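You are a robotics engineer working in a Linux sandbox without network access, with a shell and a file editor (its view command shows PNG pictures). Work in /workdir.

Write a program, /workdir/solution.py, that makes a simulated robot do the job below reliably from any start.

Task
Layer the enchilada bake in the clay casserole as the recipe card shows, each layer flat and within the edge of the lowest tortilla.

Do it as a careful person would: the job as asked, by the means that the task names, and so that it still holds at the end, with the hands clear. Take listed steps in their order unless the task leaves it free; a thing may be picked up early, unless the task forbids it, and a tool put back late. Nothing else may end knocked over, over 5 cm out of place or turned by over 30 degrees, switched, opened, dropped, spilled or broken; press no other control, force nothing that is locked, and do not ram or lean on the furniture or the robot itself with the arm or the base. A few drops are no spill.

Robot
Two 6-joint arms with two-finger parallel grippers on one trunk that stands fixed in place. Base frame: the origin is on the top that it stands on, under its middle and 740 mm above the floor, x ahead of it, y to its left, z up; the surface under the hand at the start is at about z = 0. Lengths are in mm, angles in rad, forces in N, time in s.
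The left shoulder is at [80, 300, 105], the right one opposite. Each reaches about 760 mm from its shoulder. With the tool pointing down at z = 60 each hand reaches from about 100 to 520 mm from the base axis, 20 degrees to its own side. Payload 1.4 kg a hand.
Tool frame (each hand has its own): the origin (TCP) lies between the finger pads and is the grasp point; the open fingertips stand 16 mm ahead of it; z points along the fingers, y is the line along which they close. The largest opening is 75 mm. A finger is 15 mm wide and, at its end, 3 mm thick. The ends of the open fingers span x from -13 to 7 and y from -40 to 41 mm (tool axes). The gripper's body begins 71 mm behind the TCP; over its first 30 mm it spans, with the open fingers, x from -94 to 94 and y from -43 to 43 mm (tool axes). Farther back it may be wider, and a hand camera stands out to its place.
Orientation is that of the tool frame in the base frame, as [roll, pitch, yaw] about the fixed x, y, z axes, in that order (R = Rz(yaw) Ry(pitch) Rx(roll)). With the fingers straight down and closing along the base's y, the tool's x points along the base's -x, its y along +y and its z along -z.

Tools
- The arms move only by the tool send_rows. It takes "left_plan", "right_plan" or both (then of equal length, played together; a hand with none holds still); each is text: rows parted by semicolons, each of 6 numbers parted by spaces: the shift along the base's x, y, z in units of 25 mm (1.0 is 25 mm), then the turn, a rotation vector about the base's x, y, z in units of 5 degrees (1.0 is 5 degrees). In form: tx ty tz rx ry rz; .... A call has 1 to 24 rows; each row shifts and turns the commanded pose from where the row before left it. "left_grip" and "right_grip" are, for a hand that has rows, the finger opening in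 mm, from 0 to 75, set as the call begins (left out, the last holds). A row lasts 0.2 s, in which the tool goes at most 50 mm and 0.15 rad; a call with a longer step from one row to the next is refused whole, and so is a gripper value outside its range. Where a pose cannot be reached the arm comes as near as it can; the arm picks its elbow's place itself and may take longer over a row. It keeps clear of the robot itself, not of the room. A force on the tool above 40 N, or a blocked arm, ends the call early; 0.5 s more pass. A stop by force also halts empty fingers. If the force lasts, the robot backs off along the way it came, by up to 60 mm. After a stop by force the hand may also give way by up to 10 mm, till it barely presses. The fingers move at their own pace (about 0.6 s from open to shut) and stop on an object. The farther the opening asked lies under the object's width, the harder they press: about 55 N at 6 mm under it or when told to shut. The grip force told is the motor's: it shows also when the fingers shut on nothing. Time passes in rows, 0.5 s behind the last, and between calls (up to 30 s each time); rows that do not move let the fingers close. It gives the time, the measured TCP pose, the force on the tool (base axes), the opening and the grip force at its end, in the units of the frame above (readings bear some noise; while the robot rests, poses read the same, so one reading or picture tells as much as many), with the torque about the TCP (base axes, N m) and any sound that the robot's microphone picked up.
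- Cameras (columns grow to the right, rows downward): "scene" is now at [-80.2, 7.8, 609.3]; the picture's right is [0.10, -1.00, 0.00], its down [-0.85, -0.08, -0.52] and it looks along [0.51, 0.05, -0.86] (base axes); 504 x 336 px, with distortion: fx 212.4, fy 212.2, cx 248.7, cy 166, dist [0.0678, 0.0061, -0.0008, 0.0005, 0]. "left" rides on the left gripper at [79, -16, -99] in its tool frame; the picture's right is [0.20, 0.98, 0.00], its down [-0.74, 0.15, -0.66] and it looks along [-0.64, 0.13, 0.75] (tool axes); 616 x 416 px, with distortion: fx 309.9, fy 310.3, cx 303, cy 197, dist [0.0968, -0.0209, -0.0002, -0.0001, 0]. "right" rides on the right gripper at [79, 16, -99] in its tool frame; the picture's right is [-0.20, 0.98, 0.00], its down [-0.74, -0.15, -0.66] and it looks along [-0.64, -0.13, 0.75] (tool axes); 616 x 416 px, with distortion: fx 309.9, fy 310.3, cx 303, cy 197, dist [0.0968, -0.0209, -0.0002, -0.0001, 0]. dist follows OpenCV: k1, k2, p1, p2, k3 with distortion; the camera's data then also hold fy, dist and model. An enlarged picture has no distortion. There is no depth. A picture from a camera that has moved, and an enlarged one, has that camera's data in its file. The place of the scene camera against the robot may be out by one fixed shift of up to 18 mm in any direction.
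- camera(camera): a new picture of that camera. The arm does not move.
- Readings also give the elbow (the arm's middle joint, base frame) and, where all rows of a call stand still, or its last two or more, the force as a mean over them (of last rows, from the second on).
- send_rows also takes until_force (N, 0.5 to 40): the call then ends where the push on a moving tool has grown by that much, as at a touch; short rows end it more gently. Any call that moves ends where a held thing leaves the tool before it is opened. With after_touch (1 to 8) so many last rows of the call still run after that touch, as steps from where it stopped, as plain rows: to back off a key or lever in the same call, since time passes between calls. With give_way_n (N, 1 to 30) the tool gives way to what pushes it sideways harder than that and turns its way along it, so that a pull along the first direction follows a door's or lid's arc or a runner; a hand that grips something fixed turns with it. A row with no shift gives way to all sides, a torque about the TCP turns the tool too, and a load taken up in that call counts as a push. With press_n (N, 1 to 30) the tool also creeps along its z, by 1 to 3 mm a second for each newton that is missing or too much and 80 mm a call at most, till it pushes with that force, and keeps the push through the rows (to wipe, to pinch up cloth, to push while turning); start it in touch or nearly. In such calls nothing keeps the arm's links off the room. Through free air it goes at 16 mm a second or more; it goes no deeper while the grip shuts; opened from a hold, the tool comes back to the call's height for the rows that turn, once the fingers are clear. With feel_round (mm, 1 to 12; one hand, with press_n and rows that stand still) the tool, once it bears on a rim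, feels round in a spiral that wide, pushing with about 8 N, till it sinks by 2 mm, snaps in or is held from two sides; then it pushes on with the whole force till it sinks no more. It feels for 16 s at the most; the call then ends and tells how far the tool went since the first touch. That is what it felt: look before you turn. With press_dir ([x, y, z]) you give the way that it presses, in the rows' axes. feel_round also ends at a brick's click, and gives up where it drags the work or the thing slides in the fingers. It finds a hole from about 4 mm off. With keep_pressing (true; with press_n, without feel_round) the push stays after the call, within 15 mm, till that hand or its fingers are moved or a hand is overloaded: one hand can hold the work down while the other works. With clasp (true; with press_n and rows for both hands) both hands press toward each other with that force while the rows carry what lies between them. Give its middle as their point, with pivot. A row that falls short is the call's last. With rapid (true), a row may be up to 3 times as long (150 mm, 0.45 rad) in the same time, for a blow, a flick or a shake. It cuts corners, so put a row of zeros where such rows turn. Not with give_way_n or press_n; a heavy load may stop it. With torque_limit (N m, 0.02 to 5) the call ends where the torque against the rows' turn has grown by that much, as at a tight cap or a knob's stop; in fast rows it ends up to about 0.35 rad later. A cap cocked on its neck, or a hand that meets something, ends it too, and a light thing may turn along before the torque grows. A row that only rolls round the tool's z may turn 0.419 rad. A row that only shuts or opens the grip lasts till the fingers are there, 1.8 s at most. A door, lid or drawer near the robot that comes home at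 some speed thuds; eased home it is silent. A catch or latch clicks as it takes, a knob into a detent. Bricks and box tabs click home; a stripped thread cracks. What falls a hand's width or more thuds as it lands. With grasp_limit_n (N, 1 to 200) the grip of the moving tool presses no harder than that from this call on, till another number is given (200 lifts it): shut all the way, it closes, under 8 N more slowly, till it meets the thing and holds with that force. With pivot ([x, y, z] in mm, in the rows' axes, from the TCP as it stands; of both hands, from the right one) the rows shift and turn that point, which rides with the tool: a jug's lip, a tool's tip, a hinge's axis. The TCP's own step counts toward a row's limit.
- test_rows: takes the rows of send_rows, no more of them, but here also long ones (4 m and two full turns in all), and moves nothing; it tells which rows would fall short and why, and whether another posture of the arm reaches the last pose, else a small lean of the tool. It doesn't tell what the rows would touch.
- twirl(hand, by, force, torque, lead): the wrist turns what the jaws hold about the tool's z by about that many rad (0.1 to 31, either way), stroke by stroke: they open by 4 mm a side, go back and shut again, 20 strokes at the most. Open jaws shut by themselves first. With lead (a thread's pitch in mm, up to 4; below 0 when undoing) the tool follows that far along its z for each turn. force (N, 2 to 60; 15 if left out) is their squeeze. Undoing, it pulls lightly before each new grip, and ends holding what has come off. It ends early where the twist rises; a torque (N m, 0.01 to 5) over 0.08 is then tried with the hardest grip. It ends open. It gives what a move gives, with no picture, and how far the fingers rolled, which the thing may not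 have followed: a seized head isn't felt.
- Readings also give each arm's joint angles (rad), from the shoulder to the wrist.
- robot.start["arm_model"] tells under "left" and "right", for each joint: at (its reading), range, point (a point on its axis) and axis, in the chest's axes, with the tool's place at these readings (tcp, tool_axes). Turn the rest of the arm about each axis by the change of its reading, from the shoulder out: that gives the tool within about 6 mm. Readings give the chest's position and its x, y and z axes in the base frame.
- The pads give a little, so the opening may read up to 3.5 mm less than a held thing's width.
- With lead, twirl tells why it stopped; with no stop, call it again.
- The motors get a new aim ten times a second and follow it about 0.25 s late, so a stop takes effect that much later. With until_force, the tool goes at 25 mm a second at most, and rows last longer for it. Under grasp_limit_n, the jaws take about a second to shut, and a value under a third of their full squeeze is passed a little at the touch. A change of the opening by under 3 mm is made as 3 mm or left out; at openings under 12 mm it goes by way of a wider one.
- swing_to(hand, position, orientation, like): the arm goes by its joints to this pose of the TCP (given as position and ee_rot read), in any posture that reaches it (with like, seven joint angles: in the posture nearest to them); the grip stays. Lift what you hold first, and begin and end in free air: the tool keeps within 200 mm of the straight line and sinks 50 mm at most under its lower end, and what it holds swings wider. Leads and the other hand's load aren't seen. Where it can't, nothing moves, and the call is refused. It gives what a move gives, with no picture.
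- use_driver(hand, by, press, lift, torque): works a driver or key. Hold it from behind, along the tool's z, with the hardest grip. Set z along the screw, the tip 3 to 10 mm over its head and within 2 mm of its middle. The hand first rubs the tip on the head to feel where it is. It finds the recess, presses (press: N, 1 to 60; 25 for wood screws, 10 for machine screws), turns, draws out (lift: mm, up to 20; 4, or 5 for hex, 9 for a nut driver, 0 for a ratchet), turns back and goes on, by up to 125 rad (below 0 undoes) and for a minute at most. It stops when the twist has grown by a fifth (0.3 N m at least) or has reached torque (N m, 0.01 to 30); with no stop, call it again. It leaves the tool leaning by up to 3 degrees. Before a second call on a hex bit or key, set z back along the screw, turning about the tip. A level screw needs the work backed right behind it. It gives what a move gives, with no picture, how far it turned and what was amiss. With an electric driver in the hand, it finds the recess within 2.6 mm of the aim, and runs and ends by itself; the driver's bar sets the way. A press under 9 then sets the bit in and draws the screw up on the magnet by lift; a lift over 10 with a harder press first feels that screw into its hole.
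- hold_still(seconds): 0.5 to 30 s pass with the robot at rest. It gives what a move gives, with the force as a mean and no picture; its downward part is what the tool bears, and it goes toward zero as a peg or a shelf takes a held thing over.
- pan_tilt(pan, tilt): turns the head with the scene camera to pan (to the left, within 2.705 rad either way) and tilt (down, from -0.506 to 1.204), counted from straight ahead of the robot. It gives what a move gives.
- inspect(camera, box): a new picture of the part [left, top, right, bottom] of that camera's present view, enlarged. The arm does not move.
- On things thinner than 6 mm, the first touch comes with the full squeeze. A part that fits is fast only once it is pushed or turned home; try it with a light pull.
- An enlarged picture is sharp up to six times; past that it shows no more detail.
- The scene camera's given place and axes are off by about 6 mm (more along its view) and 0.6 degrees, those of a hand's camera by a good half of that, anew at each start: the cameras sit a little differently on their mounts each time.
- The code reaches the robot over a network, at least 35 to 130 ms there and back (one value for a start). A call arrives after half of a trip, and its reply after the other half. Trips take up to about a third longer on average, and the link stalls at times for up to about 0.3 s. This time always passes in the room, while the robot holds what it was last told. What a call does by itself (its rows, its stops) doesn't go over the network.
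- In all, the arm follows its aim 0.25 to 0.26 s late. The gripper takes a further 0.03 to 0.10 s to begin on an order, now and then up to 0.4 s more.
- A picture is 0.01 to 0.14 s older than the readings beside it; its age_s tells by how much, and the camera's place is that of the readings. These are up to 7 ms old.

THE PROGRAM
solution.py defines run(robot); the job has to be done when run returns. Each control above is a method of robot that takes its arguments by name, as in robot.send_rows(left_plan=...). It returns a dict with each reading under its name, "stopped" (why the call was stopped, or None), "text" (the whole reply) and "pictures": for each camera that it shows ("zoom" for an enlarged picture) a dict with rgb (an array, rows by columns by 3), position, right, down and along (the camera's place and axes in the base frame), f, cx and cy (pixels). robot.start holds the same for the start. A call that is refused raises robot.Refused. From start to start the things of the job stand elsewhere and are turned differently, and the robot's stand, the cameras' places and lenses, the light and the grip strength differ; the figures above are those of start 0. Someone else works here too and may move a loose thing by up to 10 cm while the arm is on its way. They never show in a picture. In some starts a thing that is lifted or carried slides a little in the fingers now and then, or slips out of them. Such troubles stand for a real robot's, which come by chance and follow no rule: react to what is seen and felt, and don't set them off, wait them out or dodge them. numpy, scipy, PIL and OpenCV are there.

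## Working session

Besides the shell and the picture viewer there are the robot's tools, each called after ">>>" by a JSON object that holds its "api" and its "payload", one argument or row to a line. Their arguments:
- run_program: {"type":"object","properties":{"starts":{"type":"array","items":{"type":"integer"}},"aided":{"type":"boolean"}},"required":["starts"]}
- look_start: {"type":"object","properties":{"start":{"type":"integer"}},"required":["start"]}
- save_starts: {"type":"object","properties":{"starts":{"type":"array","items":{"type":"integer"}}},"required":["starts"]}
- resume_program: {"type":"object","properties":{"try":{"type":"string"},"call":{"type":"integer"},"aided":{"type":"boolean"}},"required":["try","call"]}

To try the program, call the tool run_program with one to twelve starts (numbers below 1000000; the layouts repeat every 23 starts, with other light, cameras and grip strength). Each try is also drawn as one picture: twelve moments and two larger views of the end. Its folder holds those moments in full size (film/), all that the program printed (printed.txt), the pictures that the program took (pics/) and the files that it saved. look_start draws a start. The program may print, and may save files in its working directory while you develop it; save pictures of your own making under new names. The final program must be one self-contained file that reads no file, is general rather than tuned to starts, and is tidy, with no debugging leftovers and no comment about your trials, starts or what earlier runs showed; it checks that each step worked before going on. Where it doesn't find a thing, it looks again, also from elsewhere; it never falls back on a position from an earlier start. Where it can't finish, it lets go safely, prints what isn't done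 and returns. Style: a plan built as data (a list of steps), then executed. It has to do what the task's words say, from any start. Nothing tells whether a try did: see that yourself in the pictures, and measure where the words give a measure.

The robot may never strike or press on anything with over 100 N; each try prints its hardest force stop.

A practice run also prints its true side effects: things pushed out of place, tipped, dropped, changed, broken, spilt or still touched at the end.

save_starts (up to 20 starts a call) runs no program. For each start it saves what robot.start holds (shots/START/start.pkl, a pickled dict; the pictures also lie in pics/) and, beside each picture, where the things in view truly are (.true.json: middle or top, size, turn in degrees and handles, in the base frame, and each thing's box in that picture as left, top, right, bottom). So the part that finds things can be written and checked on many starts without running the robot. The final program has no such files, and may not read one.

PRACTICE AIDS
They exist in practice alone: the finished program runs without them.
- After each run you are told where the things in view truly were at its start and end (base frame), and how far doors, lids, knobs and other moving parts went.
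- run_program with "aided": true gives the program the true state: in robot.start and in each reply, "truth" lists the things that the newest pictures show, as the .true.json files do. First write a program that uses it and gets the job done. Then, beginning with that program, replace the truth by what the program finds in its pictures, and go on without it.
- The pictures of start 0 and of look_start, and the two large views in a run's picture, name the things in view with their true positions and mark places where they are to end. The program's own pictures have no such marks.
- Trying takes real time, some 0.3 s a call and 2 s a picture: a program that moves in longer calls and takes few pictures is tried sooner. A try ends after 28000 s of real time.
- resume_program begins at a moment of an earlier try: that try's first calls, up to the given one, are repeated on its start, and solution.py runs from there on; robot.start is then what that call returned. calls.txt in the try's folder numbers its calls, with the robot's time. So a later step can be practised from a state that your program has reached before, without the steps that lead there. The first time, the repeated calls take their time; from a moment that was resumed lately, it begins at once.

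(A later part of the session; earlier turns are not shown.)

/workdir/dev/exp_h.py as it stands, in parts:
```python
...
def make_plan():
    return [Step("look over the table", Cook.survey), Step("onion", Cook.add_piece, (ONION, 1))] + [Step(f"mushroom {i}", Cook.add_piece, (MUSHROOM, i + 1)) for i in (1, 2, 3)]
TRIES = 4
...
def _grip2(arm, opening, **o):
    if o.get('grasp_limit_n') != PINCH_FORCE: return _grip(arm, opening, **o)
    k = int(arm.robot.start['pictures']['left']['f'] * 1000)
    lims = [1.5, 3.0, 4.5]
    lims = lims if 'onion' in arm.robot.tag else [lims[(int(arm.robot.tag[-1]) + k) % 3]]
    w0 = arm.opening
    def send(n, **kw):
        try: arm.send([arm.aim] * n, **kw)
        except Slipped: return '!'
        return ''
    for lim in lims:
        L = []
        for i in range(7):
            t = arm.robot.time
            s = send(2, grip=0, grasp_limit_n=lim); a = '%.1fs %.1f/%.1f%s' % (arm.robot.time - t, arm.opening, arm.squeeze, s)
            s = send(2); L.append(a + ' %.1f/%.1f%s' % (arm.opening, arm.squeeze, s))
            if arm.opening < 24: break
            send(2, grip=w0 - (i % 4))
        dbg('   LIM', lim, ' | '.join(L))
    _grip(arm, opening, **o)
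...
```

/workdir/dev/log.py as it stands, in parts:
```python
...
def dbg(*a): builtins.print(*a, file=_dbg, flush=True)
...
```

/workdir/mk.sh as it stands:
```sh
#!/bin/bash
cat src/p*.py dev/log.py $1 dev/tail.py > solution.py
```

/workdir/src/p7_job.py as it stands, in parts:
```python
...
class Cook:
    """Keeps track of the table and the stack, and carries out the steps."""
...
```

>>> {"api": "run_program", "payload": {
  "starts": [19,2],
  "aided": true
}}

```text
start 19: the program ran to its end; ended at 431 s after 270 calls; force stops 0; side effects: none; picture: runs/031_start19/film.png
truly, at the start (base frame, mm): sauced tortilla middle [225.0, 250.0, 19.0], its own corners [[267.0, 197.0, 18.0], [279.0, 293.0, 19.0], [182.0, 305.0, 19.0], [170.0, 208.0, 19.0]], 100% lying open; sauced tortilla middle [244.0, 415.0, 19.0], its own corners [[308.0, 391.0, 19.0], [268.0, 479.0, 19.0], [179.0, 440.0, 19.0], [219.0, 350.0, 19.0]], 100% lying open; sauced tortilla middle [381.0, 316.0, 19.0], its own corners [[450.0, 328.0, 19.0], [369.0, 383.0, 19.0], [315.0, 303.0, 19.0], [394.0, 247.0, 19.0]], 100% lying open; cheese slice middle [265.0, -200.0, 19.0], its own corners [[300.0, -244.0, 19.0], [308.0, -165.0, 19.0], [230.0, -156.0, 19.0], [221.0, -236.0, 19.0]], 100% lying open; cheese slice middle [251.0, -332.0, 19.0], its own corners [[300.0, -357.0, 19.0], [276.0, -282.0, 19.0], [201.0, -306.0, 19.0], [225.0, -382.0, 19.0]], 100% lying open; cheese slice middle [237.0, -463.0, 19.0], its own corners [[293.0, -466.0, 19.0], [240.0, -408.0, 19.0], [181.0, -460.0, 19.0], [233.0, -519.0, 19.0]], 100% lying open; mushroom slice middle [443.0, -221.0, 13.0], turned -2.0 degrees; mushroom slice middle [386.0, -123.0, 5.0], turned -92.0 degrees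; mushroom slice middle [414.0, -399.0, 13.0], turned -83.0 degrees; onion slice middle [492.0, -2.0, 5.0], turned 117.0 degrees; onion slice middle [406.0, -496.0, 5.0], turned 128.0 degrees; onion slice middle [474.0, -359.0, 13.0], turned 112.0 degrees; jalapeno ring middle [522.0, -353.0, 13.0], turned 84.0 degrees; jalapeno ring middle [660.0, -354.0, 5.0], turned -146.0 degrees; jalapeno ring middle [628.0, -463.0, 5.0], turned -7.0 degrees; clay casserole middle [336.0, 25.0, 22.0], turned -93.0 degrees
truly, at the end (base frame, mm): sauced tortilla middle [225.0, 250.0, 19.0], its own corners [[267.0, 197.0, 18.0], [279.0, 293.0, 19.0], [182.0, 305.0, 19.0], [170.0, 208.0, 19.0]], 100% lying open; sauced tortilla middle [244.0, 415.0, 19.0], its own corners [[308.0, 391.0, 19.0], [268.0, 479.0, 19.0], [179.0, 440.0, 19.0], [219.0, 350.0, 19.0]], 100% lying open; sauced tortilla middle [381.0, 316.0, 19.0], its own corners [[450.0, 328.0, 19.0], [369.0, 383.0, 19.0], [315.0, 303.0, 19.0], [394.0, 247.0, 19.0]], 100% lying open; cheese slice middle [265.0, -200.0, 19.0], its own corners [[300.0, -244.0, 19.0], [308.0, -165.0, 19.0], [230.0, -156.0, 19.0], [221.0, -236.0, 19.0]], 100% lying open; cheese slice middle [251.0, -332.0, 19.0], its own corners [[300.0, -357.0, 19.0], [276.0, -282.0, 19.0], [201.0, -306.0, 19.0], [225.0, -382.0, 19.0]], 100% lying open; cheese slice middle [237.0, -463.0, 19.0], its own corners [[293.0, -466.0, 19.0], [240.0, -408.0, 19.0], [181.0, -460.0, 19.0], [233.0, -519.0, 19.0]], 100% lying open; mushroom slice middle [368.0, 19.0, 12.0], turned 49.0 degrees; mushroom slice middle [364.0, 52.0, 17.0], turned 179.0 degrees; mushroom slice middle [318.0, 1.0, 12.0], turned -42.0 degrees; onion slice middle [492.0, -2.0, 5.0], turned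 117.0 degrees; onion slice middle [323.0, 49.0, 12.0], turned -164.0 degrees; onion slice middle [475.0, -366.0, 13.0], turned 113.0 degrees; jalapeno ring middle [523.0, -359.0, 13.0], turned 86.0 degrees; jalapeno ring middle [660.0, -354.0, 5.0], turned -146.0 degrees; jalapeno ring middle [628.0, -463.0, 5.0], turned -7.0 degrees; clay casserole middle [336.0, 25.0, 22.0], turned -93.0 degrees
The bake is layered.

start 2: the program ran to its end; ended at 489 s after 284 calls; force stops 0; side effects: bake mushroom broken; picture: runs/031_start2/film.png
truly, at the start (base frame, mm): sauced tortilla middle [237.0, 381.0, 19.0], its own corners [[286.0, 332.0, 18.0], [286.0, 429.0, 19.0], [188.0, 430.0, 19.0], [189.0, 332.0, 19.0]], 100% lying open; sauced tortilla middle [237.0, 547.0, 19.0], its own corners [[304.0, 530.0, 19.0], [254.0, 613.0, 19.0], [170.0, 564.0, 19.0], [221.0, 479.0, 19.0]], 100% lying open; sauced tortilla middle [385.0, 464.0, 19.0], its own corners [[452.0, 484.0, 19.0], [366.0, 529.0, 19.0], [320.0, 444.0, 19.0], [406.0, 397.0, 19.0]], 100% lying open; cheese slice middle [248.0, -117.0, 19.0], its own corners [[291.0, -153.0, 19.0], [284.0, -75.0, 19.0], [205.0, -81.0, 19.0], [212.0, -160.0, 19.0]], 100% lying open; cheese slice middle [259.0, -249.0, 19.0], its own corners [[313.0, -264.0, 19.0], [275.0, -196.0, 19.0], [205.0, -233.0, 19.0], [243.0, -303.0, 19.0]], 100% lying open; cheese slice middle [270.0, -380.0, 19.0], its own corners [[327.0, -372.0, 19.0], [263.0, -326.0, 19.0], [216.0, -388.0, 19.0], [278.0, -436.0, 19.0]], 100% lying open; mushroom slice middle [424.0, -320.0, 13.0], turned -73.0 degrees; mushroom slice middle [463.0, 76.0, 5.0], turned -72.0 degrees; mushroom slice middle [682.0, -308.0, 5.0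], turned -97.0 degrees; onion slice middle [569.0, -408.0, 5.0], turned -52.0 degrees; onion slice middle [477.0, -427.0, 5.0], turned -39.0 degrees; onion slice middle [477.0, -123.0, 13.0], turned -175.0 degrees; jalapeno ring middle [620.0, -206.0, 5.0], turned 156.0 degrees; jalapeno ring middle [489.0, -54.0, 5.0], turned 111.0 degrees; jalapeno ring middle [697.0, -238.0, 5.0], turned -71.0 degrees; clay casserole middle [305.0, 124.0, 22.0], turned 8.0 degrees
truly, at the end (base frame, mm): sauced tortilla middle [237.0, 381.0, 19.0], its own corners [[286.0, 332.0, 18.0], [286.0, 429.0, 19.0], [188.0, 430.0, 19.0], [189.0, 332.0, 19.0]], 100% lying open; sauced tortilla middle [237.0, 547.0, 19.0], its own corners [[304.0, 530.0, 19.0], [254.0, 613.0, 19.0], [170.0, 564.0, 19.0], [221.0, 479.0, 19.0]], 100% lying open; sauced tortilla middle [385.0, 464.0, 19.0], its own corners [[452.0, 484.0, 19.0], [366.0, 529.0, 19.0], [320.0, 444.0, 19.0], [406.0, 397.0, 19.0]], 100% lying open; cheese slice middle [248.0, -117.0, 19.0], its own corners [[291.0, -153.0, 19.0], [284.0, -75.0, 19.0], [205.0, -81.0, 19.0], [212.0, -160.0, 19.0]], 100% lying open; cheese slice middle [259.0, -249.0, 19.0], its own corners [[313.0, -264.0, 19.0], [275.0, -196.0, 19.0], [205.0, -233.0, 19.0], [243.0, -303.0, 19.0]], 100% lying open; cheese slice middle [270.0, -380.0, 19.0], its own corners [[327.0, -372.0, 19.0], [263.0, -326.0, 19.0], [216.0, -388.0, 19.0], [278.0, -436.0, 19.0]], 100% lying open; mushroom slice middle [291.0, 97.0, 12.0], turned 3.0 degrees; mushroom slice middle [270.0, 124.0, 17.0], turned -50.0 degrees; mushroom slice middle [295.0, 157.0, 12.0], turned -65.0 degrees; onion slice middle [338.0, 122.0, 12.0], turned 90.0 degrees; onion slice middle [475.0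, -399.0, 5.0], turned -80.0 degrees; onion slice middle [468.0, -135.0, 13.0], turned -175.0 degrees; jalapeno ring middle [620.0, -206.0, 5.0], turned 156.0 degrees; jalapeno ring middle [489.0, -54.0, 5.0], turned 111.0 degrees; jalapeno ring middle [697.0, -238.0, 5.0], turned -71.0 degrees; clay casserole middle [305.0, 124.0, 22.0], turned 8.0 degrees
onion: stopped in row 5 (right hand): the held thing left the tool; the commanded pose is now the measured one
The bake is layered.
```

```bash
cd /workdir && for s in 19 2; do echo == $s; grep -v "^   card\|wall" runs/031_start$s/dbg.txt | cut -c1-330 | tail -n +3; done
```

```text
== 19
   pinch right [405,-495,9] on[-1,1,-1] tilt [0,0] turn 78 hd 30 p 88 r 0 off [1.2,2.0,-8.3] w 61 clear [23]
   LIM 1.5 2.2s 42.9/3.9 42.9/4.4 | 2.2s 42.7/5.2 42.7/4.5 | 2.2s 42.5/5.0 42.5/5.0 | 2.0s 43.8/1.7 43.8/1.4 | 1.8s 43.1/3.4 43.1/3.0 | 2.0s 43.3/2.9 43.3/2.7 | 2.2s 42.9/3.9 42.9/3.8
   LIM 3.0 2.0s 43.3/2.8 43.3/2.7 | 2.0s 41.6/11.4 42.2/6.6 | 2.0s 42.9/3.5 42.9/3.4 | 2.0s 42.0/5.9 42.0/6.6 | 1.8s 43.3/2.0 43.3/2.4 | 2.2s 41.4/10.6 41.8/7.1 | 2.0s 42.5/4.6 42.5/5.1
   LIM 4.5 2.0s 42.5/4.8 42.5/4.9 | 2.4s 41.8/7.9 41.8/7.4 | 2.2s 42.0/6.3 42.0/6.5 | 2.2s 41.8/7.3 41.8/7.8 | 2.1s 40.7/20.2 41.8/7.7 | 2.2s 42.0/6.5 42.0/6.5 | 2.4s 42.0/6.2 42.0/6.0
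   grip 0 -> 42.2 tip [404.1,-493.6,-0.1] hd 19 p 89 5.6
   held [0.3,2.0,-9.6] 42.2
   grip 54 -> 54.1 tip [322.0,53.9,19.4] hd 101 p 85 0.1
== mushroom 1 t 216 cpu 20
   pinch right [413,-399,18] mu[-1,0,0] tilt [0,0] turn 89 hd 5 p 72 r 0 off [1.0,0.0,-7.1] w 56 clear [78]
   LIM 3.0 2.4s 33.9/2.8 33.9/2.9 | 2.0s 35.6/1.5 35.6/2.1 | 2.0s 34.5/2.2 34.5/1.7 | 1.8s 33.7/8.7 32.8/4.0 | 2.2s 32.3/4.4 32.3/4.6 | 2.1s 35.0/1.6 35.0/1.7 | 2.2s 33.0/3.8 33.0/3.8
   grip 0 -> 34.1 tip [415.3,-399.5,9.7] hd 4 p 72 3.0
   held [1.9,0.0,-8.1] 34.1
   grip 46 -> 46.2 tip [316.6,-0.9,21.4] hd 49 p 72 0.2
== mushroom 2 t 275 cpu 22
   pinch right [443,-221,18] mu[0,0,0] tilt [0,0] turn 5 hd 5 p 72 r 0 off [0.6,0.0,-7.3] w 53 clear [78]
   LIM 4.5 2.2s 29.9/5.1 29.7/5.3 | 2.2s 30.1/10.0 29.3/5.9 | 2.5s 29.0/5.4 29.0/5.4 | 2.2s 29.7/4.4 29.7/4.7 | 2.3s 29.7/3.8 29.7/4.1 | 2.2s 30.8/11.4 28.6/6.7 | 2.5s 31.0/3.1 30.8/3.2
   grip 0 -> 30.8 tip [443.2,-221.1,9.9] hd 4 p 72 3.7
   held [-0.0,0.0,-8.0] 30.8
   grip 43 -> 42.9 tip [369.1,18.7,22.4] hd 49 p 72 0.2
== mushroom 3 t 348 cpu 29
   pinch right [386,-124,10] mu[0,-1,0] tilt [0,0] turn 16 hd 100 p 72 r 0 off [0.1,0.2,-7.2] w 54 clear [28]
   LIM 1.5 2.2s 31.2/3.6 31.0/3.4 | 2.9s 29.7/5.2 29.9/5.3 | 2.0s 33.2/1.0 33.2/1.3 | 2.0s 33.7/0.9 33.7/0.9 | 2.0s 31.2/3.9 31.2/3.1 | 2.7s 31.0/3.8 31.0/3.4 | 2.2s 33.2/1.7 33.2/1.6
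   grip 0 -> 29.7 tip [387.0,-123.4,3.2] hd 98 p 72 4.7
   held [0.9,0.2,-6.8] 29.7
   grip 42 -> 41.8 tip [361.7,49.3,23.3] hd 6 p 72 0.1
== let go t 424 cpu 36
== take the hands away t 424 cpu 36
  >> The bake is layered.
end 430.6 calls 270 pics 35 cpu 36
== 2
   pinch right [478,-425,10] on[1,2,0] tilt [0,0] turn 121 hd 265 p 44 r 0 off [13.5,-4.0,-4.9] w 58 clear [14]
   LIM 1.5 3.2s 22.4/2.9 22.4/2.3
   LIM 3.0 1.0s 22.4/2.7 22.4/2.4
   LIM 4.5 1.7s 19.5/6.9 19.8/6.9
   grip 0 -> 19.8 tip [472.2,-441.4,5.5] hd -95 p 43 7.6
   !! 79 stopped in row 5 (right hand): the held thing left the tool; the commanded pose is now the measured one []
  >> onion: stopped in row 5 (right hand): the held thing left the tool; the commanded pose is now the measured one
   grip 0 -> 0.0 tip [456.8,-408.4,93.1] hd -96 p 44 41.8
   laid views 8 strays 0
   pinch right [570,-406,10] on[1,2,0] tilt [0,0] turn 178 hd 310 p 44 r 0 off [14.0,0.0,-4.9] w 40 clear [14]
   LIM 1.5 2.8s 20.5/5.9 20.5/5.8
   LIM 3.0 1.1s 20.5/6.0 20.5/5.4
   LIM 4.5 1.1s 20.5/5.7 20.5/6.0
   grip 0 -> 20.5 tip [580.3,-416.2,6.6] hd -50 p 43 5.3
   held [14.4,0.0,-3.5] 20.5
   grip 32 -> 32.7 tip [334.9,136.0,24.1] hd 90 p 44 0.0
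== mushroom 1 t 206 cpu 24
   pinch right [424,-319,18] mu[0,1,0] tilt [0,0] turn 17 hd 305 p 72 r 0 off [0.6,-0.5,-7.3] w 54 clear [69]
   LIM 3.0 2.2s 31.7/4.1 31.7/3.7 | 2.1s 33.7/2.7 33.7/2.3 | 2.3s 31.4/2.7 31.4/3.4 | 2.0s 31.4/4.5 31.0/3.5 | 2.1s 31.0/6.9 30.7/4.9 | 2.0s 33.3/2.1 28.1/16.3 | 2.2s 28.7/4.8 28.4/3.5
   grip 0 -> 28.1 tip [424.9,-321.5,10.3] hd -54 p 72 5.6
   held [2.4,-0.5,-7.7] 27.7
   grip 40 -> 39.9 tip [286.7,92.8,20.3] hd 24 p 72 0.1
== mushroom 2 t 268 cpu 26
   pinch right [682,-306,10] mu[0,2,0] tilt [0,0] turn 96 hd 0 p 48 r 0 off [13.3,0.5,-5.1] w 56 clear [19]
   LIM 4.5 2.6s 33.0/4.0 33.0/4.2 | 2.3s 33.0/3.5 33.0/4.1 | 2.1s 33.7/2.8 33.7/3.5 | 2.4s 33.7/3.4 33.7/3.5 | 1.9s 34.0/2.8 34.0/3.0 | 2.3s 33.3/9.5 32.3/4.5 | 2.8s 32.3/5.2 32.3/5.1
   grip 0 -> 32.3 tip [699.8,-303.1,5.1] hd 0 p 47 4.3
   held [17.3,0.5,-4.9] 32.3
   grip 44 -> 44.6 tip [299.1,159.7,25.1] hd 30 p 48 0.1
== mushroom 3 t 340 cpu 29
   pinch left [463,74,10] mu[0,-2,0] tilt [0,0] turn 17 hd 305 p 72 r 0 off [0.6,-0.5,-7.3] w 54 clear [26]
   LIM 1.5 2.3s 32.0/2.6 32.0/2.4 | 2.1s 32.3/3.4 32.3/3.0 | 2.6s 30.4/4.8 30.4/4.8 | 2.2s 34.3/1.0 34.3/1.2 | 1.9s 33.7/0.9 33.7/1.3 | 2.0s 32.3/2.1 32.3/2.0 | 2.8s 30.4/3.5 30.4/4.5
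   grip 0 -> 31.4 tip [466.5,73.6,2.4] hd -51 p 71 3.9
   held [3.4,-0.5,-7.5] 31.4
   grip 43 -> 43.2 tip [271.2,120.1,21.1] hd -39 p 72 0.1
== let go t 484 cpu 55
== take the hands away t 484 cpu 55
  >> The bake is layered.
end 489.3 calls 284 pics 52 cpu 55
```

```bash
cd /workdir && sed -i 's/lims = \[1.5, 3.0, 4.5\]/lims = [1.0, 1.5, 2.0]/; s/range(7)/range(10)/; s/send(2, grip=w0 - (i % 4))/send(2, grip=arm.opening + 10)/; s/^    _grip(arm, opening, \*\*o)$/    _grip(arm, opening, grasp_limit_n=lim)/' dev/exp_h.py && cat >> dev/exp_h.py <<'E'
_check = Cook.check_hold
def _check2(c): dbg('   hold', c.held.arm.opening, c.held.arm.squeeze); _check(c)
Cook.check_hold = _check2
E
sed -i 's/Step("onion", Cook.add_piece, (ONION, 1))\] + /] + /; s/(MUSHROOM, i + 1)/(MUSHROOM, i)/' dev/exp_h.py; ./mk.sh dev/exp_h.py; cat dev/exp_h.py | head -30
```

```text
# squeeze toppings again and again under several limits
LIMIT = 900
def make_plan():
    return [Step("look over the table", Cook.survey), ] + [Step(f"mushroom {i}", Cook.add_piece, (MUSHROOM, i)) for i in (1, 2, 3)]
TRIES = 4
_grip = Arm.grip
_H = dict(n=0)
def _grip2(arm, opening, **o):
    if o.get('grasp_limit_n') != PINCH_FORCE: return _grip(arm, opening, **o)
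    k = int(arm.robot.start['pictures']['left']['f'] * 1000)
    lims = [1.0, 1.5, 2.0]
    lims = lims if 'onion' in arm.robot.tag else [lims[(int(arm.robot.tag[-1]) + k) % 3]]
    w0 = arm.opening
    def send(n, **kw):
        try: arm.send([arm.aim] * n, **kw)
        except Slipped: return '!'
        return ''
    for lim in lims:
        L = []
        for i in range(10):
            t = arm.robot.time
            s = send(2, grip=0, grasp_limit_n=lim); a = '%.1fs %.1f/%.1f%s' % (arm.robot.time - t, arm.opening, arm.squeeze, s)
            s = send(2); L.append(a + ' %.1f/%.1f%s' % (arm.opening, arm.squeeze, s))
            if arm.opening < 24: break
            send(2, grip=arm.opening + 10)
        dbg('   LIM', lim, ' | '.join(L))
    _grip(arm, opening, grasp_limit_n=lim)
Arm.grip = _grip2
_check = Cook.check_hold
def _check2(c): dbg('   hold', c.held.arm.opening, c.held.arm.squeeze); _check(c)
```

>>> {"api": "run_program", "payload": {
  "starts": [2,5,11,14],
  "aided": true
}}

```text
start 2: the program ran to its end; ended at 400 s after 249 calls; force stops 0; side effects: bake mushroom broken; picture: runs/032_start2/film.png
truly, at the start (base frame, mm): sauced tortilla middle [237.0, 381.0, 19.0], its own corners [[286.0, 332.0, 18.0], [286.0, 429.0, 19.0], [188.0, 430.0, 19.0], [189.0, 332.0, 19.0]], 100% lying open; sauced tortilla middle [237.0, 547.0, 19.0], its own corners [[304.0, 530.0, 19.0], [254.0, 613.0, 19.0], [170.0, 564.0, 19.0], [221.0, 479.0, 19.0]], 100% lying open; sauced tortilla middle [385.0, 464.0, 19.0], its own corners [[452.0, 484.0, 19.0], [366.0, 529.0, 19.0], [320.0, 444.0, 19.0], [406.0, 397.0, 19.0]], 100% lying open; cheese slice middle [248.0, -117.0, 19.0], its own corners [[291.0, -153.0, 19.0], [284.0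, -75.0, 19.0], [205.0, -81.0, 19.0], [212.0, -160.0, 19.0]], 100% lying open; cheese slice middle [259.0, -249.0, 19.0], its own corners [[313.0, -264.0, 19.0], [275.0, -196.0, 19.0], [205.0, -233.0, 19.0], [243.0, -303.0, 19.0]], 100% lying open; cheese slice middle [270.0, -380.0, 19.0], its own corners [[327.0, -372.0, 19.0], [263.0, -326.0, 19.0], [216.0, -388.0, 19.0], [278.0, -436.0, 19.0]], 100% lying open; mushroom slice middle [424.0, -320.0, 13.0], turned -73.0 degrees; mushroom slice middle [463.0, 76.0, 5.0], turned -72.0 degrees; mushroom slice middle [682.0, -308.0, 5.0], turned -97.0 degrees; onion slice middle [569.0, -408.0, 5.0], turned -52.0 degrees; onion slice middle [477.0, -427.0, 5.0], turned -39.0 degrees; onion slice middle [477.0, -123.0, 13.0], turned -175.0 degrees; jalapeno ring middle [620.0, -206.0, 5.0], turned 156.0 degrees; jalapeno ring middle [489.0, -54.0, 5.0], turned 111.0 degrees; jalapeno ring middle [697.0, -238.0, 5.0], turned -71.0 degrees; clay casserole middle [305.0, 124.0, 22.0], turned 8.0 degrees
truly, at the end (base frame, mm): sauced tortilla middle [237.0, 381.0, 19.0], its own corners [[286.0, 332.0, 18.0], [286.0, 429.0, 19.0], [188.0, 430.0, 19.0], [189.0, 332.0, 19.0]], 100% lying open; sauced tortilla middle [237.0, 547.0, 19.0], its own corners [[304.0, 530.0, 19.0], [254.0, 613.0, 19.0], [170.0, 564.0, 19.0], [221.0, 479.0, 19.0]], 100% lying open; sauced tortilla middle [385.0, 464.0, 19.0], its own corners [[452.0, 484.0, 19.0], [366.0, 529.0, 19.0], [320.0, 444.0, 19.0], [406.0, 397.0, 19.0]], 100% lying open; cheese slice middle [248.0, -117.0, 19.0], its own corners [[291.0, -153.0, 19.0], [284.0, -75.0, 19.0], [205.0, -81.0, 19.0], [212.0, -160.0, 19.0]], 100% lying open; cheese slice middle [259.0, -249.0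, 19.0], its own corners [[313.0, -264.0, 19.0], [275.0, -196.0, 19.0], [205.0, -233.0, 19.0], [243.0, -303.0, 19.0]], 100% lying open; cheese slice middle [270.0, -380.0, 19.0], its own corners [[327.0, -372.0, 19.0], [263.0, -326.0, 19.0], [216.0, -388.0, 19.0], [278.0, -436.0, 19.0]], 100% lying open; mushroom slice middle [289.0, 97.0, 12.0], turned 41.0 degrees; mushroom slice middle [346.0, 109.0, 12.0], turned -112.0 degrees; mushroom slice middle [291.0, 155.0, 12.0], turned -69.0 degrees; onion slice middle [569.0, -408.0, 5.0], turned -52.0 degrees; onion slice middle [477.0, -427.0, 5.0], turned -39.0 degrees; onion slice middle [478.0, -122.0, 13.0], turned -174.0 degrees; jalapeno ring middle [620.0, -206.0, 5.0], turned 156.0 degrees; jalapeno ring middle [489.0, -54.0, 5.0], turned 111.0 degrees; jalapeno ring middle [697.0, -238.0, 5.0], turned -71.0 degrees; clay casserole middle [305.0, 124.0, 22.0], turned 8.0 degrees
The bake is layered.

start 5: the program ran to its end; ended at 432 s after 289 calls; force stops 0; side effects: bake mushroom broken; picture: runs/032_start5/film.png
truly, at the start (base frame, mm): sauced tortilla middle [233.0, 364.0, 19.0], its own corners [[275.0, 310.0, 18.0], [288.0, 407.0, 19.0], [191.0, 419.0, 19.0], [179.0, 322.0, 19.0]], 100% lying open; sauced tortilla middle [254.0, 529.0, 19.0], its own corners [[318.0, 504.0, 19.0], [279.0, 593.0, 19.0], [189.0, 554.0, 19.0], [229.0, 464.0, 19.0]], 100% lying open; sauced tortilla middle [391.0, 428.0, 19.0], its own corners [[459.0, 440.0, 19.0], [379.0, 495.0, 19.0], [324.0, 417.0, 19.0], [402.0, 359.0, 19.0]], 100% lying open; cheese slice middle [223.0, -76.0, 19.0], its own corners [[267.0, -109.0, 19.0], [256.0, -31.0, 19.0], [178.0, -42.0, 19.0], [189.0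, -121.0, 19.0]], 100% lying open; cheese slice middle [241.0, -207.0, 19.0], its own corners [[295.0, -219.0, 19.0], [253.0, -153.0, 19.0], [186.0, -194.0, 19.0], [228.0, -262.0, 19.0]], 100% lying open; cheese slice middle [260.0, -337.0, 19.0], its own corners [[315.0, -326.0, 19.0], [249.0, -283.0, 19.0], [205.0, -348.0, 19.0], [270.0, -393.0, 19.0]], 100% lying open; mushroom slice middle [456.0, -140.0, 13.0], turned 132.0 degrees; mushroom slice middle [541.0, -303.0, 13.0], turned 151.0 degrees; mushroom slice middle [621.0, -233.0, 5.0], turned 110.0 degrees; onion slice middle [397.0, -317.0, 13.0], turned 38.0 degrees; onion slice middle [391.0, -48.0, 5.0], turned -44.0 degrees; onion slice middle [488.0, -414.0, 5.0], turned -14.0 degrees; jalapeno ring middle [495.0, -15.0, 5.0], turned -86.0 degrees; jalapeno ring middle [480.0, -68.0, 5.0], turned -84.0 degrees; jalapeno ring middle [454.0, -341.0, 13.0], turned -58.0 degrees; clay casserole middle [298.0, 135.0, 22.0], turned -95.0 degrees
truly, at the end (base frame, mm): sauced tortilla middle [233.0, 364.0, 19.0], its own corners [[275.0, 310.0, 18.0], [288.0, 407.0, 19.0], [191.0, 419.0, 19.0], [179.0, 322.0, 19.0]], 100% lying open; sauced tortilla middle [254.0, 529.0, 19.0], its own corners [[318.0, 504.0, 19.0], [279.0, 593.0, 19.0], [189.0, 554.0, 19.0], [229.0, 464.0, 19.0]], 100% lying open; sauced tortilla middle [391.0, 428.0, 19.0], its own corners [[459.0, 440.0, 19.0], [379.0, 495.0, 19.0], [324.0, 417.0, 19.0], [402.0, 359.0, 19.0]], 100% lying open; cheese slice middle [223.0, -76.0, 19.0], its own corners [[267.0, -109.0, 19.0], [256.0, -31.0, 19.0], [178.0, -42.0, 19.0], [189.0, -121.0, 19.0]], 100% lying open; cheese slice middle [241.0, -207.0, 19.0], its own corners [[295.0, -219.0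, 19.0], [253.0, -153.0, 19.0], [186.0, -194.0, 19.0], [228.0, -262.0, 19.0]], 100% lying open; cheese slice middle [260.0, -337.0, 19.0], its own corners [[315.0, -326.0, 19.0], [249.0, -283.0, 19.0], [205.0, -348.0, 19.0], [270.0, -393.0, 19.0]], 100% lying open; mushroom slice middle [332.0, 132.0, 12.0], turned 125.0 degrees; mushroom slice middle [281.0, 105.0, 12.0], turned -170.0 degrees; mushroom slice middle [280.0, 162.0, 12.0], turned -179.0 degrees; onion slice middle [401.0, -300.0, 13.0], turned 37.0 degrees; onion slice middle [391.0, -48.0, 5.0], turned -44.0 degrees; onion slice middle [488.0, -414.0, 5.0], turned -14.0 degrees; jalapeno ring middle [495.0, -15.0, 5.0], turned -86.0 degrees; jalapeno ring middle [480.0, -66.0, 5.0], turned -81.0 degrees; jalapeno ring middle [457.0, -336.0, 5.0], turned -71.0 degrees; clay casserole middle [298.0, 135.0, 22.0], turned -95.0 degrees
mushroom 3: the mushroom slice has slipped from the fingers
The bake is layered.

start 11: the program ran to its end; ended at 606 s after 410 calls; force stops 0; side effects: bake mushroom broken; bake mushroom broken; picture: runs/032_start11/film.png
truly, at the start (base frame, mm): sauced tortilla middle [284.0, 378.0, 19.0], its own corners [[342.0, 341.0, 18.0], [321.0, 436.0, 19.0], [226.0, 416.0, 19.0], [247.0, 320.0, 19.0]], 100% lying open; sauced tortilla middle [248.0, 540.0, 19.0], its own corners [[317.0, 539.0, 19.0], [250.0, 609.0, 19.0], [179.0, 542.0, 19.0], [246.0, 471.0, 19.0]], 100% lying open; sauced tortilla middle [411.0, 491.0, 19.0], its own corners [[471.0, 526.0, 19.0], [377.0, 551.0, 19.0], [351.0, 458.0, 19.0], [445.0, 431.0, 19.0]], 100% lying open; cheese slice middle [238.0, -241.0, 19.0], its own corners [[293.0, -250.0, 19.0], [247.0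, -186.0, 19.0], [183.0, -231.0, 19.0], [229.0, -296.0, 19.0]], 100% lying open; cheese slice middle [265.0, -370.0, 19.0], its own corners [[320.0, -355.0, 19.0], [251.0, -316.0, 19.0], [211.0, -384.0, 19.0], [279.0, -425.0, 19.0]], 100% lying open; mushroom slice middle [419.0, -55.0, 5.0], turned 179.0 degrees; mushroom slice middle [496.0, 27.0, 5.0], turned 101.0 degrees; onion slice middle [439.0, -298.0, 13.0], turned 144.0 degrees; onion slice middle [572.0, -278.0, 9.0], turned -149.0 degrees; onion slice middle [472.0, -400.0, 5.0], turned -111.0 degrees; jalapeno ring middle [486.0, 201.0, 5.0], turned 80.0 degrees; jalapeno ring middle [398.0, -160.0, 13.0], turned -125.0 degrees; jalapeno ring middle [546.0, -372.0, 5.0], turned 144.0 degrees; clay casserole middle [316.0, 133.0, 22.0], turned -85.0 degrees; filling board middle [471.0, -219.0, 4.0], turned -90.0 degrees; long slatted rack middle [238.0, -240.0, 9.0], turned -78.0 degrees
truly, at the end (base frame, mm): sauced tortilla middle [284.0, 378.0, 19.0], its own corners [[342.0, 341.0, 18.0], [321.0, 436.0, 19.0], [226.0, 416.0, 19.0], [247.0, 320.0, 19.0]], 100% lying open; sauced tortilla middle [248.0, 540.0, 19.0], its own corners [[317.0, 539.0, 19.0], [250.0, 609.0, 19.0], [179.0, 542.0, 19.0], [246.0, 471.0, 19.0]], 100% lying open; sauced tortilla middle [411.0, 491.0, 19.0], its own corners [[471.0, 526.0, 19.0], [377.0, 551.0, 19.0], [351.0, 458.0, 19.0], [445.0, 431.0, 19.0]], 100% lying open; cheese slice middle [212.0, -111.0, 19.0], its own corners [[258.0, -142.0, 19.0], [242.0, -65.0, 19.0], [165.0, -80.0, 19.0], [181.0, -158.0, 19.0]], 100% lying open; cheese slice middle [238.0, -241.0, 19.0], its own corners [[293.0, -250.0, 19.0], [247.0, -186.0, 19.0], [183.0, -231.0, 19.0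], [229.0, -296.0, 19.0]], 100% lying open; cheese slice middle [265.0, -370.0, 19.0], its own corners [[320.0, -355.0, 19.0], [251.0, -316.0, 19.0], [211.0, -384.0, 19.0], [279.0, -425.0, 19.0]], 100% lying open; mushroom slice middle [299.0, 161.0, 12.0], turned -118.0 degrees; mushroom slice middle [347.0, 132.0, 12.0], turned 68.0 degrees; mushroom slice middle [302.0, 112.0, 12.0], turned -24.0 degrees; onion slice middle [439.0, -298.0, 13.0], turned 144.0 degrees; onion slice middle [572.0, -278.0, 9.0], turned -149.0 degrees; onion slice middle [472.0, -400.0, 5.0], turned -111.0 degrees; jalapeno ring middle [486.0, 201.0, 5.0], turned 80.0 degrees; jalapeno ring middle [398.0, -160.0, 13.0], turned -125.0 degrees; jalapeno ring middle [546.0, -372.0, 5.0], turned 144.0 degrees; clay casserole middle [316.0, 133.0, 22.0], turned -85.0 degrees
mushroom 1: the mushroom slice has slipped from the fingers
mushroom 2: the mushroom slice has been moved
mushroom 3: the mushroom slice has slipped from the fingers
mushroom 3: the left camera can't get a view
The bake is layered.

start 14: the program ran to its end; ended at 444 s after 290 calls; force stops 0; side effects: none; picture: runs/032_start14/film.png
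truly, at the start (base frame, mm): sauced tortilla middle [255.0, 273.0, 19.0], its own corners [[313.0, 236.0, 18.0], [291.0, 331.0, 19.0], [196.0, 310.0, 19.0], [218.0, 214.0, 19.0]], 100% lying open; sauced tortilla middle [218.0, 435.0, 19.0], its own corners [[286.0, 433.0, 19.0], [219.0, 503.0, 19.0], [148.0, 436.0, 19.0], [216.0, 365.0, 19.0]], 100% lying open; sauced tortilla middle [380.0, 387.0, 19.0], its own corners [[441.0, 422.0, 19.0], [346.0, 446.0, 19.0], [321.0, 353.0, 19.0], [415.0, 326.0, 19.0]], 100% lying open; cheese slice middle [265.0, -181.0, 19.0], its own corners [[299.0, -225.0, 19.0], [309.0, -146.0, 19.0], [230.0, -136.0, 19.0], [221.0, -215.0, 19.0]], 100% lying open; cheese slice middle [249.0, -312.0, 19.0], its own corners [[298.0, -338.0, 19.0], [275.0, -263.0, 19.0], [199.0, -285.0, 19.0], [223.0, -362.0, 19.0]], 100% lying open; cheese slice middle [233.0, -443.0, 19.0], its own corners [[290.0, -447.0, 19.0], [237.0, -388.0, 19.0], [178.0, -439.0, 19.0], [230.0, -499.0, 19.0]], 100% lying open; mushroom slice middle [461.0, -73.0, 5.0], turned -21.0 degrees; mushroom slice middle [427.0, -499.0, 5.0], turned 76.0 degrees; mushroom slice middle [543.0, -261.0, 13.0], turned -20.0 degrees; onion slice middle [620.0, -205.0, 5.0], turned -156.0 degrees; onion slice middle [617.0, -372.0, 5.0], turned -24.0 degrees; onion slice middle [520.0, -485.0, 5.0], turned -62.0 degrees; jalapeno ring middle [447.0, -159.0, 5.0], turned -131.0 degrees; jalapeno ring middle [389.0, -145.0, 5.0], turned 121.0 degrees; jalapeno ring middle [507.0, -378.0, 13.0], turned -180.0 degrees; clay casserole middle [321.0, 26.0, 22.0], turned -90.0 degrees
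truly, at the end (base frame, mm): sauced tortilla middle [255.0, 273.0, 19.0], its own corners [[313.0, 236.0, 18.0], [291.0, 331.0, 19.0], [196.0, 310.0, 19.0], [218.0, 214.0, 19.0]], 100% lying open; sauced tortilla middle [218.0, 435.0, 19.0], its own corners [[286.0, 433.0, 19.0], [219.0, 503.0, 19.0], [148.0, 436.0, 19.0], [216.0, 365.0, 19.0]], 100% lying open; sauced tortilla middle [380.0, 387.0, 19.0], its own corners [[441.0, 422.0, 19.0], [346.0, 446.0, 19.0], [321.0, 353.0, 19.0], [415.0, 326.0, 19.0]], 100% lying open; cheese slice middle [265.0, -181.0, 19.0], its own corners [[299.0, -225.0, 19.0], [309.0, -146.0, 19.0], [230.0, -136.0, 19.0], [221.0, -215.0, 19.0]], 100% lying open; cheese slice middle [249.0, -312.0, 19.0], its own corners [[298.0, -338.0, 19.0], [275.0, -263.0, 19.0], [199.0, -285.0, 19.0], [223.0, -362.0, 19.0]], 100% lying open; cheese slice middle [233.0, -443.0, 19.0], its own corners [[290.0, -447.0, 19.0], [237.0, -388.0, 19.0], [178.0, -439.0, 19.0], [230.0, -499.0, 19.0]], 100% lying open; mushroom slice middle [354.0, 21.0, 12.0], turned -51.0 degrees; mushroom slice middle [300.0, 1.0, 12.0], turned 177.0 degrees; mushroom slice middle [309.0, 56.0, 12.0], turned 69.0 degrees; onion slice middle [620.0, -205.0, 5.0], turned -156.0 degrees; onion slice middle [617.0, -372.0, 5.0], turned -24.0 degrees; onion slice middle [520.0, -485.0, 5.0], turned -62.0 degrees; jalapeno ring middle [447.0, -159.0, 5.0], turned -131.0 degrees; jalapeno ring middle [389.0, -145.0, 5.0], turned 121.0 degrees; jalapeno ring middle [507.0, -378.0, 13.0], turned -180.0 degrees; clay casserole middle [321.0, 26.0, 22.0], turned -90.0 degrees
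mushroom 3: the mushroom slice has slipped from the fingers
The bake is layered.
```

```bash
cd /workdir && for s in 2 5 11 14; do echo == $s; grep -v "^   card\|wall\|==\|held" runs/032_start$s/dbg.txt | cut -c1-330 | tail -n +2; done
```

```text
== 2
   LIM 1.5 2.2s 32.3/3.5 32.0/2.6 | 1.5s 32.7/2.1 32.7/2.2 | 1.6s 34.0/1.3 34.0/0.9 | 1.7s 35.3/0.6 31.0/3.7 | 1.3s 35.3/0.8 31.0/3.4 | 1.4s 35.0/0.8 35.0/1.0 | 1.7s 32.7/2.9 32.7/2.5 | 1.6s 34.0/1.4 34.0/1.6 | 1.9s 35.3/0.7 35.3/0.8 | 1.8s 34.0/1.8 34.0/2.0
   grip 0 -> 30.7 tip [422.9,-319.8,10.1] hd -54 p 72 4.3
   hold 30.7 4.2
   hold 30.7 4.4
   grip 43 -> 42.6 tip [285.0,92.8,20.5] hd 61 p 72 0.1
   pinch right [682,-306,10] mu[0,2,0] tilt [0,0] turn 91 hd 355 p 48 r 0 off [13.3,0.0,-5.1] w 56 clear [19]
   LIM 2.0 2.2s 33.7/3.1 33.7/3.6 | 1.4s 33.3/3.7 33.3/3.8 | 1.5s 33.3/3.5 33.3/3.1 | 1.4s 34.0/2.7 34.0/3.0 | 1.5s 33.7/2.2 33.7/2.6 | 1.3s 34.3/2.4 34.3/2.2 | 1.4s 34.0/2.8 34.0/3.0 | 1.5s 33.7/2.2 33.7/3.4 | 1.4s 34.3/1.9 34.3/3.1 | 1.6s 34.0/3.0 34.0/3.0
   grip 0 -> 33.7 tip [697.6,-306.5,4.6] hd -5 p 48 2.4
   hold 33.7 2.8
   hold 33.7 3.3
   grip 46 -> 45.5 tip [299.1,155.3,20.9] hd 24 p 48 0.1
   pinch left [460,73,10] mu[-3,-3,0] tilt [0,0] turn 82 hd 10 p 72 r 0 off [2.0,-0.5,-7.3] w 56 clear [30]
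   LIM 1.0 2.3s 37.3/1.3 37.3/0.9 | 1.6s 34.6/3.2 34.6/2.0 | 1.5s 35.3/1.8 35.3/1.6 | 1.6s 36.6/1.0 36.6/1.4 | 1.9s 34.0/2.8 34.0/3.1 | 1.3s 35.0/3.8 34.6/2.2 | 2.0s 34.3/2.7 34.3/2.2 | 2.7s 27.7/3.6! 27.7/3.8 | 1.4s 28.4/3.7 28.4/2.5 | 2.0s 26.4/12.8 23.8/6.1
   grip 0 -> 24.1 tip [461.2,77.3,1.7] hd 11 p 72 5.3
   hold 24.1 5.5
   hold 24.1 5.8
   grip 36 -> 36.0 tip [338.2,121.0,18.8] hd -48 p 72 0.0
  >> The bake is layered.
end 400.4 calls 249 pics 42 cpu 39
== 5
   LIM 1.5 2.2s 35.1/1.5 35.1/1.3 | 1.5s 33.8/1.2 33.8/1.7 | 2.1s 29.8/12.9 27.4/14.8 | 1.4s 31.6/1.9 31.6/1.9 | 1.6s 32.9/1.1 26.6/3.7 | 1.9s 26.2/12.1 25.6/5.2 | 1.4s 30.0/0.8 30.0/0.3 | 1.6s 28.1/4.0 27.8/2.4 | 1.3s 29.2/1.7 29.2/2.2 | 1.6s 30.4/1.5 28.5/1.7
   grip 0 -> 28.1 tip [542.0,-301.4,8.6] hd -5 p 72 3.3
   hold 28.1 2.7
   hold 28.1 2.2
   grip 40 -> 40.0 tip [282.4,103.8,19.9] hd 36 p 72 0.1
   pinch right [619,-233,10] mu[-2,0,0] tilt [0,0] turn 82 hd 10 p 64 r 0 off [0.8,0.5,-6.4] w 56 clear [29]
   LIM 2.0 2.2s 34.5/3.6 34.4/2.8 | 1.2s 34.9/2.9 34.9/2.0 | 1.4s 34.5/1.8 34.5/2.5 | 1.4s 34.2/2.2 34.2/3.3 | 1.4s 34.0/3.5 34.0/3.2 | 1.4s 33.8/3.6 33.8/3.6 | 1.4s 33.6/3.3 33.6/3.6 | 1.4s 34.4/2.8 34.4/2.9 | 1.2s 34.9/2.5 34.9/2.1 | 1.3s 34.6/2.4 34.5/2.5
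   grip 0 -> 36.1 tip [620.7,-230.9,1.5] hd 10 p 64 1.4
   hold 36.1 1.1
   hold 36.1 1.4
   grip 48 -> 48.1 tip [279.7,161.3,17.6] hd 79 p 65 0.1
   pinch right [454,-135,18] mu[-1,0,0] tilt [0,0] turn 18 hd 330 p 72 r 0 off [0.1,0.5,-7.3] w 54 clear [73]
   LIM 1.0 2.6s 31.3/5.7 30.9/4.2 | 1.6s 35.1/0.9 35.1/1.2 | 1.6s 32.7/3.6 32.5/2.2 | 1.3s 33.9/1.4 33.9/1.1 | 1.4s 34.9/0.7 34.9/0.1 | 1.5s 32.7/3.2 32.5/2.8 | 1.2s 33.9/1.5 33.9/1.6 | 1.6s 35.1/0.4 35.1/0.4 | 1.6s 32.5/2.4 32.5/2.5 | 1.4s 32.9/1.6 32.9/2.0
   grip 0 -> 34.0 tip [454.0,-137.0,9.4] hd -32 p 72 1.4
   hold 34.0 0.4
  >> mushroom 3: the mushroom slice has slipped from the fingers
   grip 0 -> 34.0 tip [321.4,118.3,125.2] hd 66 p 69 1.6
   grip 46 -> 46.0 tip [452.6,-133.5,12.4] hd -30 p 72 0.0
   laid [-16,-29] [-17,28] views 10 strays 0
   pinch left [448,-135,18] mu[-6,-3,0] tilt [0,0] turn 3 hd 315 p 60 r 0 off [3.6,0.0,-6.2] w 53 clear [26]
   LIM 1.0 2.2s 31.8/2.1 31.8/2.0 | 1.9s 31.8/2.2 31.8/1.8 | 1.8s 31.3/2.3 31.3/2.3 | 2.0s 30.0/3.7 30.0/4.0 | 1.4s 33.3/1.4 33.3/1.2 | 1.6s 33.4/1.1 33.4/1.5 | 1.6s 33.8/1.2 33.8/0.8 | 1.5s 31.3/2.4 31.3/2.2 | 1.4s 31.0/3.0 31.0/2.7 | 1.4s 34.0/0.7 34.0/0.3
   grip 0 -> 30.4 tip [450.5,-137.6,13.5] hd -46 p 60 3.2
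   hold 30.4 3.5
   hold 30.4 3.1
   grip 42 -> 42.4 tip [331.5,129.9,22.6] hd -55 p 60 0.1
  >> The bake is layered.
end 432.4 calls 289 pics 40 cpu 32
== 11
   LIM 1.5 2.3s 33.9/2.1 34.2/3.2 | 1.4s 33.9/3.6 33.9/3.4 | 2.0s 34.7/13.7 32.2/5.3 | 1.2s 34.7/1.9 34.7/2.6 | 1.4s 34.2/2.2 34.2/3.1 | 1.2s 34.7/2.3 34.7/2.4 | 1.4s 34.2/2.4 34.2/3.2 | 1.4s 33.9/3.5 33.9/3.2 | 1.4s 33.6/2.5 33.6/3.6 | 1.9s 33.3/3.3 33.3/3.1
   grip 0 -> 36.7 tip [644.0,-165.2,5.1] hd 6 p 56 1.1
   hold 36.7 1.4
   hold 36.7 0.6
  >> mushroom 1: the mushroom slice has slipped from the fingers
   grip 0 -> 36.7 tip [312.6,108.1,71.3] hd 60 p 57 1.3
   grip 49 -> 48.7 tip [642.8,-166.2,7.3] hd 5 p 56 0.1
   laid views 11 strays 0
   pinch right [634,-166,10] mu[0,-3,0] tilt [0,0] turn 89 hd 5 p 56 r 0 off [6.5,0.0,-5.9] w 56 clear [34]
   LIM 1.5 2.8s 31.4/7.0 28.3/5.5 | 1.2s 30.8/1.8 30.8/2.1 | 1.4s 30.2/2.3 30.5/2.6 | 1.4s 30.2/3.5 30.2/2.8 | 1.4s 29.7/3.0 29.7/3.5 | 2.1s 29.7/3.5 29.7/3.5 | 2.0s 29.4/3.5 29.4/3.5 | 1.4s 32.5/1.5 32.5/1.4 | 1.6s 30.2/2.8 30.2/2.5 | 1.4s 30.5/1.7 30.8/2.5
   grip 0 -> 30.5 tip [645.2,-166.3,4.6] hd 5 p 55 3.2
   hold 30.2 3.1
   hold 30.2 3.0
   grip 42 -> 42.3 tip [308.7,116.1,25.7] hd 60 p 56 0.1
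   pinch right [421,-54,10] mu[2,1,0] tilt [0,0] turn 5 hd 5 p 72 r 0 off [-0.4,0.0,-7.0] w 53 clear [57]
  >> mushroom 2: the mushroom slice has been moved
   pinch left [494,25,10] mu[-2,-2,0] tilt [0,0] turn 89 hd 5 p 68 r 0 off [0.4,0.0,-6.9] w 56 clear [33]
   LIM 2.0 2.2s 33.9/3.1 33.9/3.3 | 1.4s 34.4/2.2 34.4/2.6 | 1.6s 35.0/3.1 35.0/1.8 | 1.2s 36.4/1.0 36.4/1.4 | 1.6s 33.9/2.9 33.9/2.8 | 1.2s 34.4/1.7 34.2/2.7 | 1.2s 34.7/1.9 34.7/2.2 | 1.6s 36.1/1.2 36.1/1.6 | 1.6s 33.6/3.2 33.6/3.2 | 1.4s 34.2/2.7 34.2/2.8
   grip 0 -> 34.7 tip [494.9,29.2,3.8] hd 5 p 68 2.0
   hold 34.7 2.7
   hold 34.7 2.5
   grip 47 -> 46.5 tip [348.1,131.3,21.8] hd -36 p 68 0.0
   pinch right [496,-43,10] mu[0,1,0] tilt [0,0] turn 168 hd 0 p 72 r 0 off [0.6,0.2,-7.2] w 54 clear [24]
   LIM 1.0 2.2s 36.1/0.7 36.1/0.9 | 1.8s 34.2/1.7 34.2/1.4 | 1.6s 31.9/3.3 31.6/2.7 | 1.4s 35.8/0.8 35.8/1.0 | 1.8s 33.9/1.3 33.9/1.5 | 2.1s 28.8/11.4 26.6/17.7 | 1.4s 30.2/0.5 25.8/5.2 | 1.2s 29.7/1.1 29.7/0.8 | 1.6s 27.4/3.0 27.4/2.6 | 1.5s 28.6/1.9 28.6/1.1
   grip 0 -> 29.7 tip [497.1,-39.9,1.2] hd 3 p 72 0.6
   hold 29.7 0.0
  >> mushroom 3: the mushroom slice has slipped from the fingers
   grip 0 -> 29.7 tip [294.6,148.1,125.9] hd 54 p 69 0.9
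   grip 42 -> 41.7 tip [497.4,-42.5,5.7] hd 1 p 72 0.1
   laid [-17,-28] [33,0] views 8 strays 0
  >> mushroom 3: the left camera can't get a view
   grip 14 -> 14.0 tip [523.7,-39.6,75.3] hd -5 p 63 0.0
   pinch right [496,-41,10] mu[3,0,0] tilt [0,0] turn 0 hd 0 p 72 r 0 off [0.1,-0.2,-7.2] w 52 clear [26]
   LIM 1.0 2.6s 31.1/1.1 31.1/0.7 | 1.6s 29.4/1.4 29.1/2.0 | 1.6s 29.4/1.4 29.4/1.3 | 1.6s 29.7/1.3 29.7/1.3 | 1.7s 30.0/1.5 30.0/1.5 | 1.6s 30.2/1.4 30.2/1.5 | 1.6s 28.6/1.2 28.6/1.8 | 1.4s 29.7/1.5 29.7/1.7 | 1.4s 27.7/3.6 27.4/2.4 | 1.6s 28.6/1.3 28.6/1.3
   grip 0 -> 29.7 tip [497.8,-45.4,1.0] hd -2 p 72 0.4
   hold 29.7 1.1
   hold 29.7 1.0
   grip 42 -> 41.7 tip [303.9,163.5,18.9] hd 60 p 69 0.1
  >> The bake is layered.
end 606.0 calls 410 pics 66 cpu 57
== 14
   LIM 1.5 2.2s 32.0/2.9 31.9/3.2 | 1.4s 32.4/1.7 32.4/1.8 | 1.4s 33.8/1.9 33.8/1.7 | 1.5s 31.8/4.2 31.5/3.0 | 1.6s 31.3/3.1 31.3/3.2 | 2.1s 30.1/4.4 30.1/4.9 | 1.4s 32.6/1.9 32.6/2.5 | 1.4s 32.4/3.6 32.1/2.8 | 1.4s 31.8/2.5 31.8/2.6 | 1.5s 31.6/4.0 31.5/2.9
   grip 0 -> 31.4 tip [540.8,-259.2,8.3] hd -6 p 72 3.4
   hold 31.3 3.9
   hold 31.3 3.4
   grip 43 -> 43.3 tip [305.3,52.2,16.6] hd 85 p 72 0.1
   pinch right [429,-499,10] mu[2,0,0] tilt [0,0] turn 11 hd 275 p 56 r 0 off [4.5,0.2,-5.8] w 54 clear [24]
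   LIM 2.0 2.2s 31.6/3.5 31.5/2.6 | 1.4s 31.5/4.7 31.3/2.9 | 1.4s 31.3/4.2 31.2/3.9 | 2.0s 30.0/5.1 29.9/5.2 | 1.3s 32.5/1.8 32.5/2.2 | 1.7s 33.8/1.4 33.8/1.4 | 2.1s 29.8/5.7 29.7/5.1 | 1.2s 32.2/1.9 32.3/2.3 | 1.4s 33.7/1.5 33.7/1.3 | 1.6s 31.6/4.1 31.4/2.6
   grip 0 -> 32.0 tip [432.5,-507.0,3.8] hd -84 p 56 2.6
   hold 32.0 2.8
   hold 32.0 2.9
   grip 44 -> 44.0 tip [303.4,-0.2,20.9] hd 18 p 57 0.0
   pinch right [459,-74,10] mu[-2,-1,0] tilt [0,0] turn 19 hd 355 p 72 r 0 off [0.1,-0.5,-7.3] w 54 clear [33]
   LIM 1.0 2.7s 32.2/2.6 32.3/2.0 | 1.3s 36.4/0.8 32.7/1.8 | 1.7s 33.9/1.9 33.9/1.4 | 1.4s 35.0/0.2 30.3/4.8 | 1.2s 34.5/0.4 34.4/0.9 | 1.6s 35.4/0.6 30.8/3.8 | 1.5s 34.9/0.6 34.9/1.2 | 2.4s 31.3/4.0 31.2/2.8 | 1.6s 34.6/15.6 30.9/3.9 | 5.6s 34.3/1.5 34.2/1.4
   grip 0 -> 34.6 tip [462.5,-74.4,2.4] hd -3 p 72 1.3
   hold 34.6 0.6
  >> mushroom 3: the mushroom slice has slipped from the fingers
   grip 0 -> 34.6 tip [352.4,19.8,125.2] hd 65 p 72 0.7
   grip 47 -> 46.6 tip [458.5,-72.4,5.9] hd -4 p 72 0.1
   laid [-12,31] [-21,-26] views 9 strays 0
   pinch left [454,-72,10] mu[-3,-2,0] tilt [0,0] turn 164 hd 320 p 68 r 0 off [1.4,-0.2,-6.9] w 54 clear [39]
   LIM 1.0 3.2s 33.3/1.5 33.3/1.5 | 1.7s 34.5/0.9 34.5/0.4 | 1.7s 34.7/1.2 34.7/0.9 | 1.7s 34.8/0.4 34.8/0.5 | 1.4s 32.6/3.3 32.3/2.4 | 1.2s 32.8/2.4 32.7/2.0 | 1.4s 33.9/1.5 33.9/1.0 | 1.6s 35.0/0.3 31.0/4.1 | 1.6s 34.0/0.6 34.0/1.4 | 1.7s 35.0/0.6 30.7/5.1
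   grip 0 -> 34.5 tip [455.7,-71.8,2.0] hd -40 p 68 0.7
   hold 34.5 1.4
   hold 34.5 1.2
   grip 46 -> 46.5 tip [352.4,17.7,22.3] hd -72 p 68 0.1
  >> The bake is layered.
end 443.6 calls 290 pics 41 cpu 34
```

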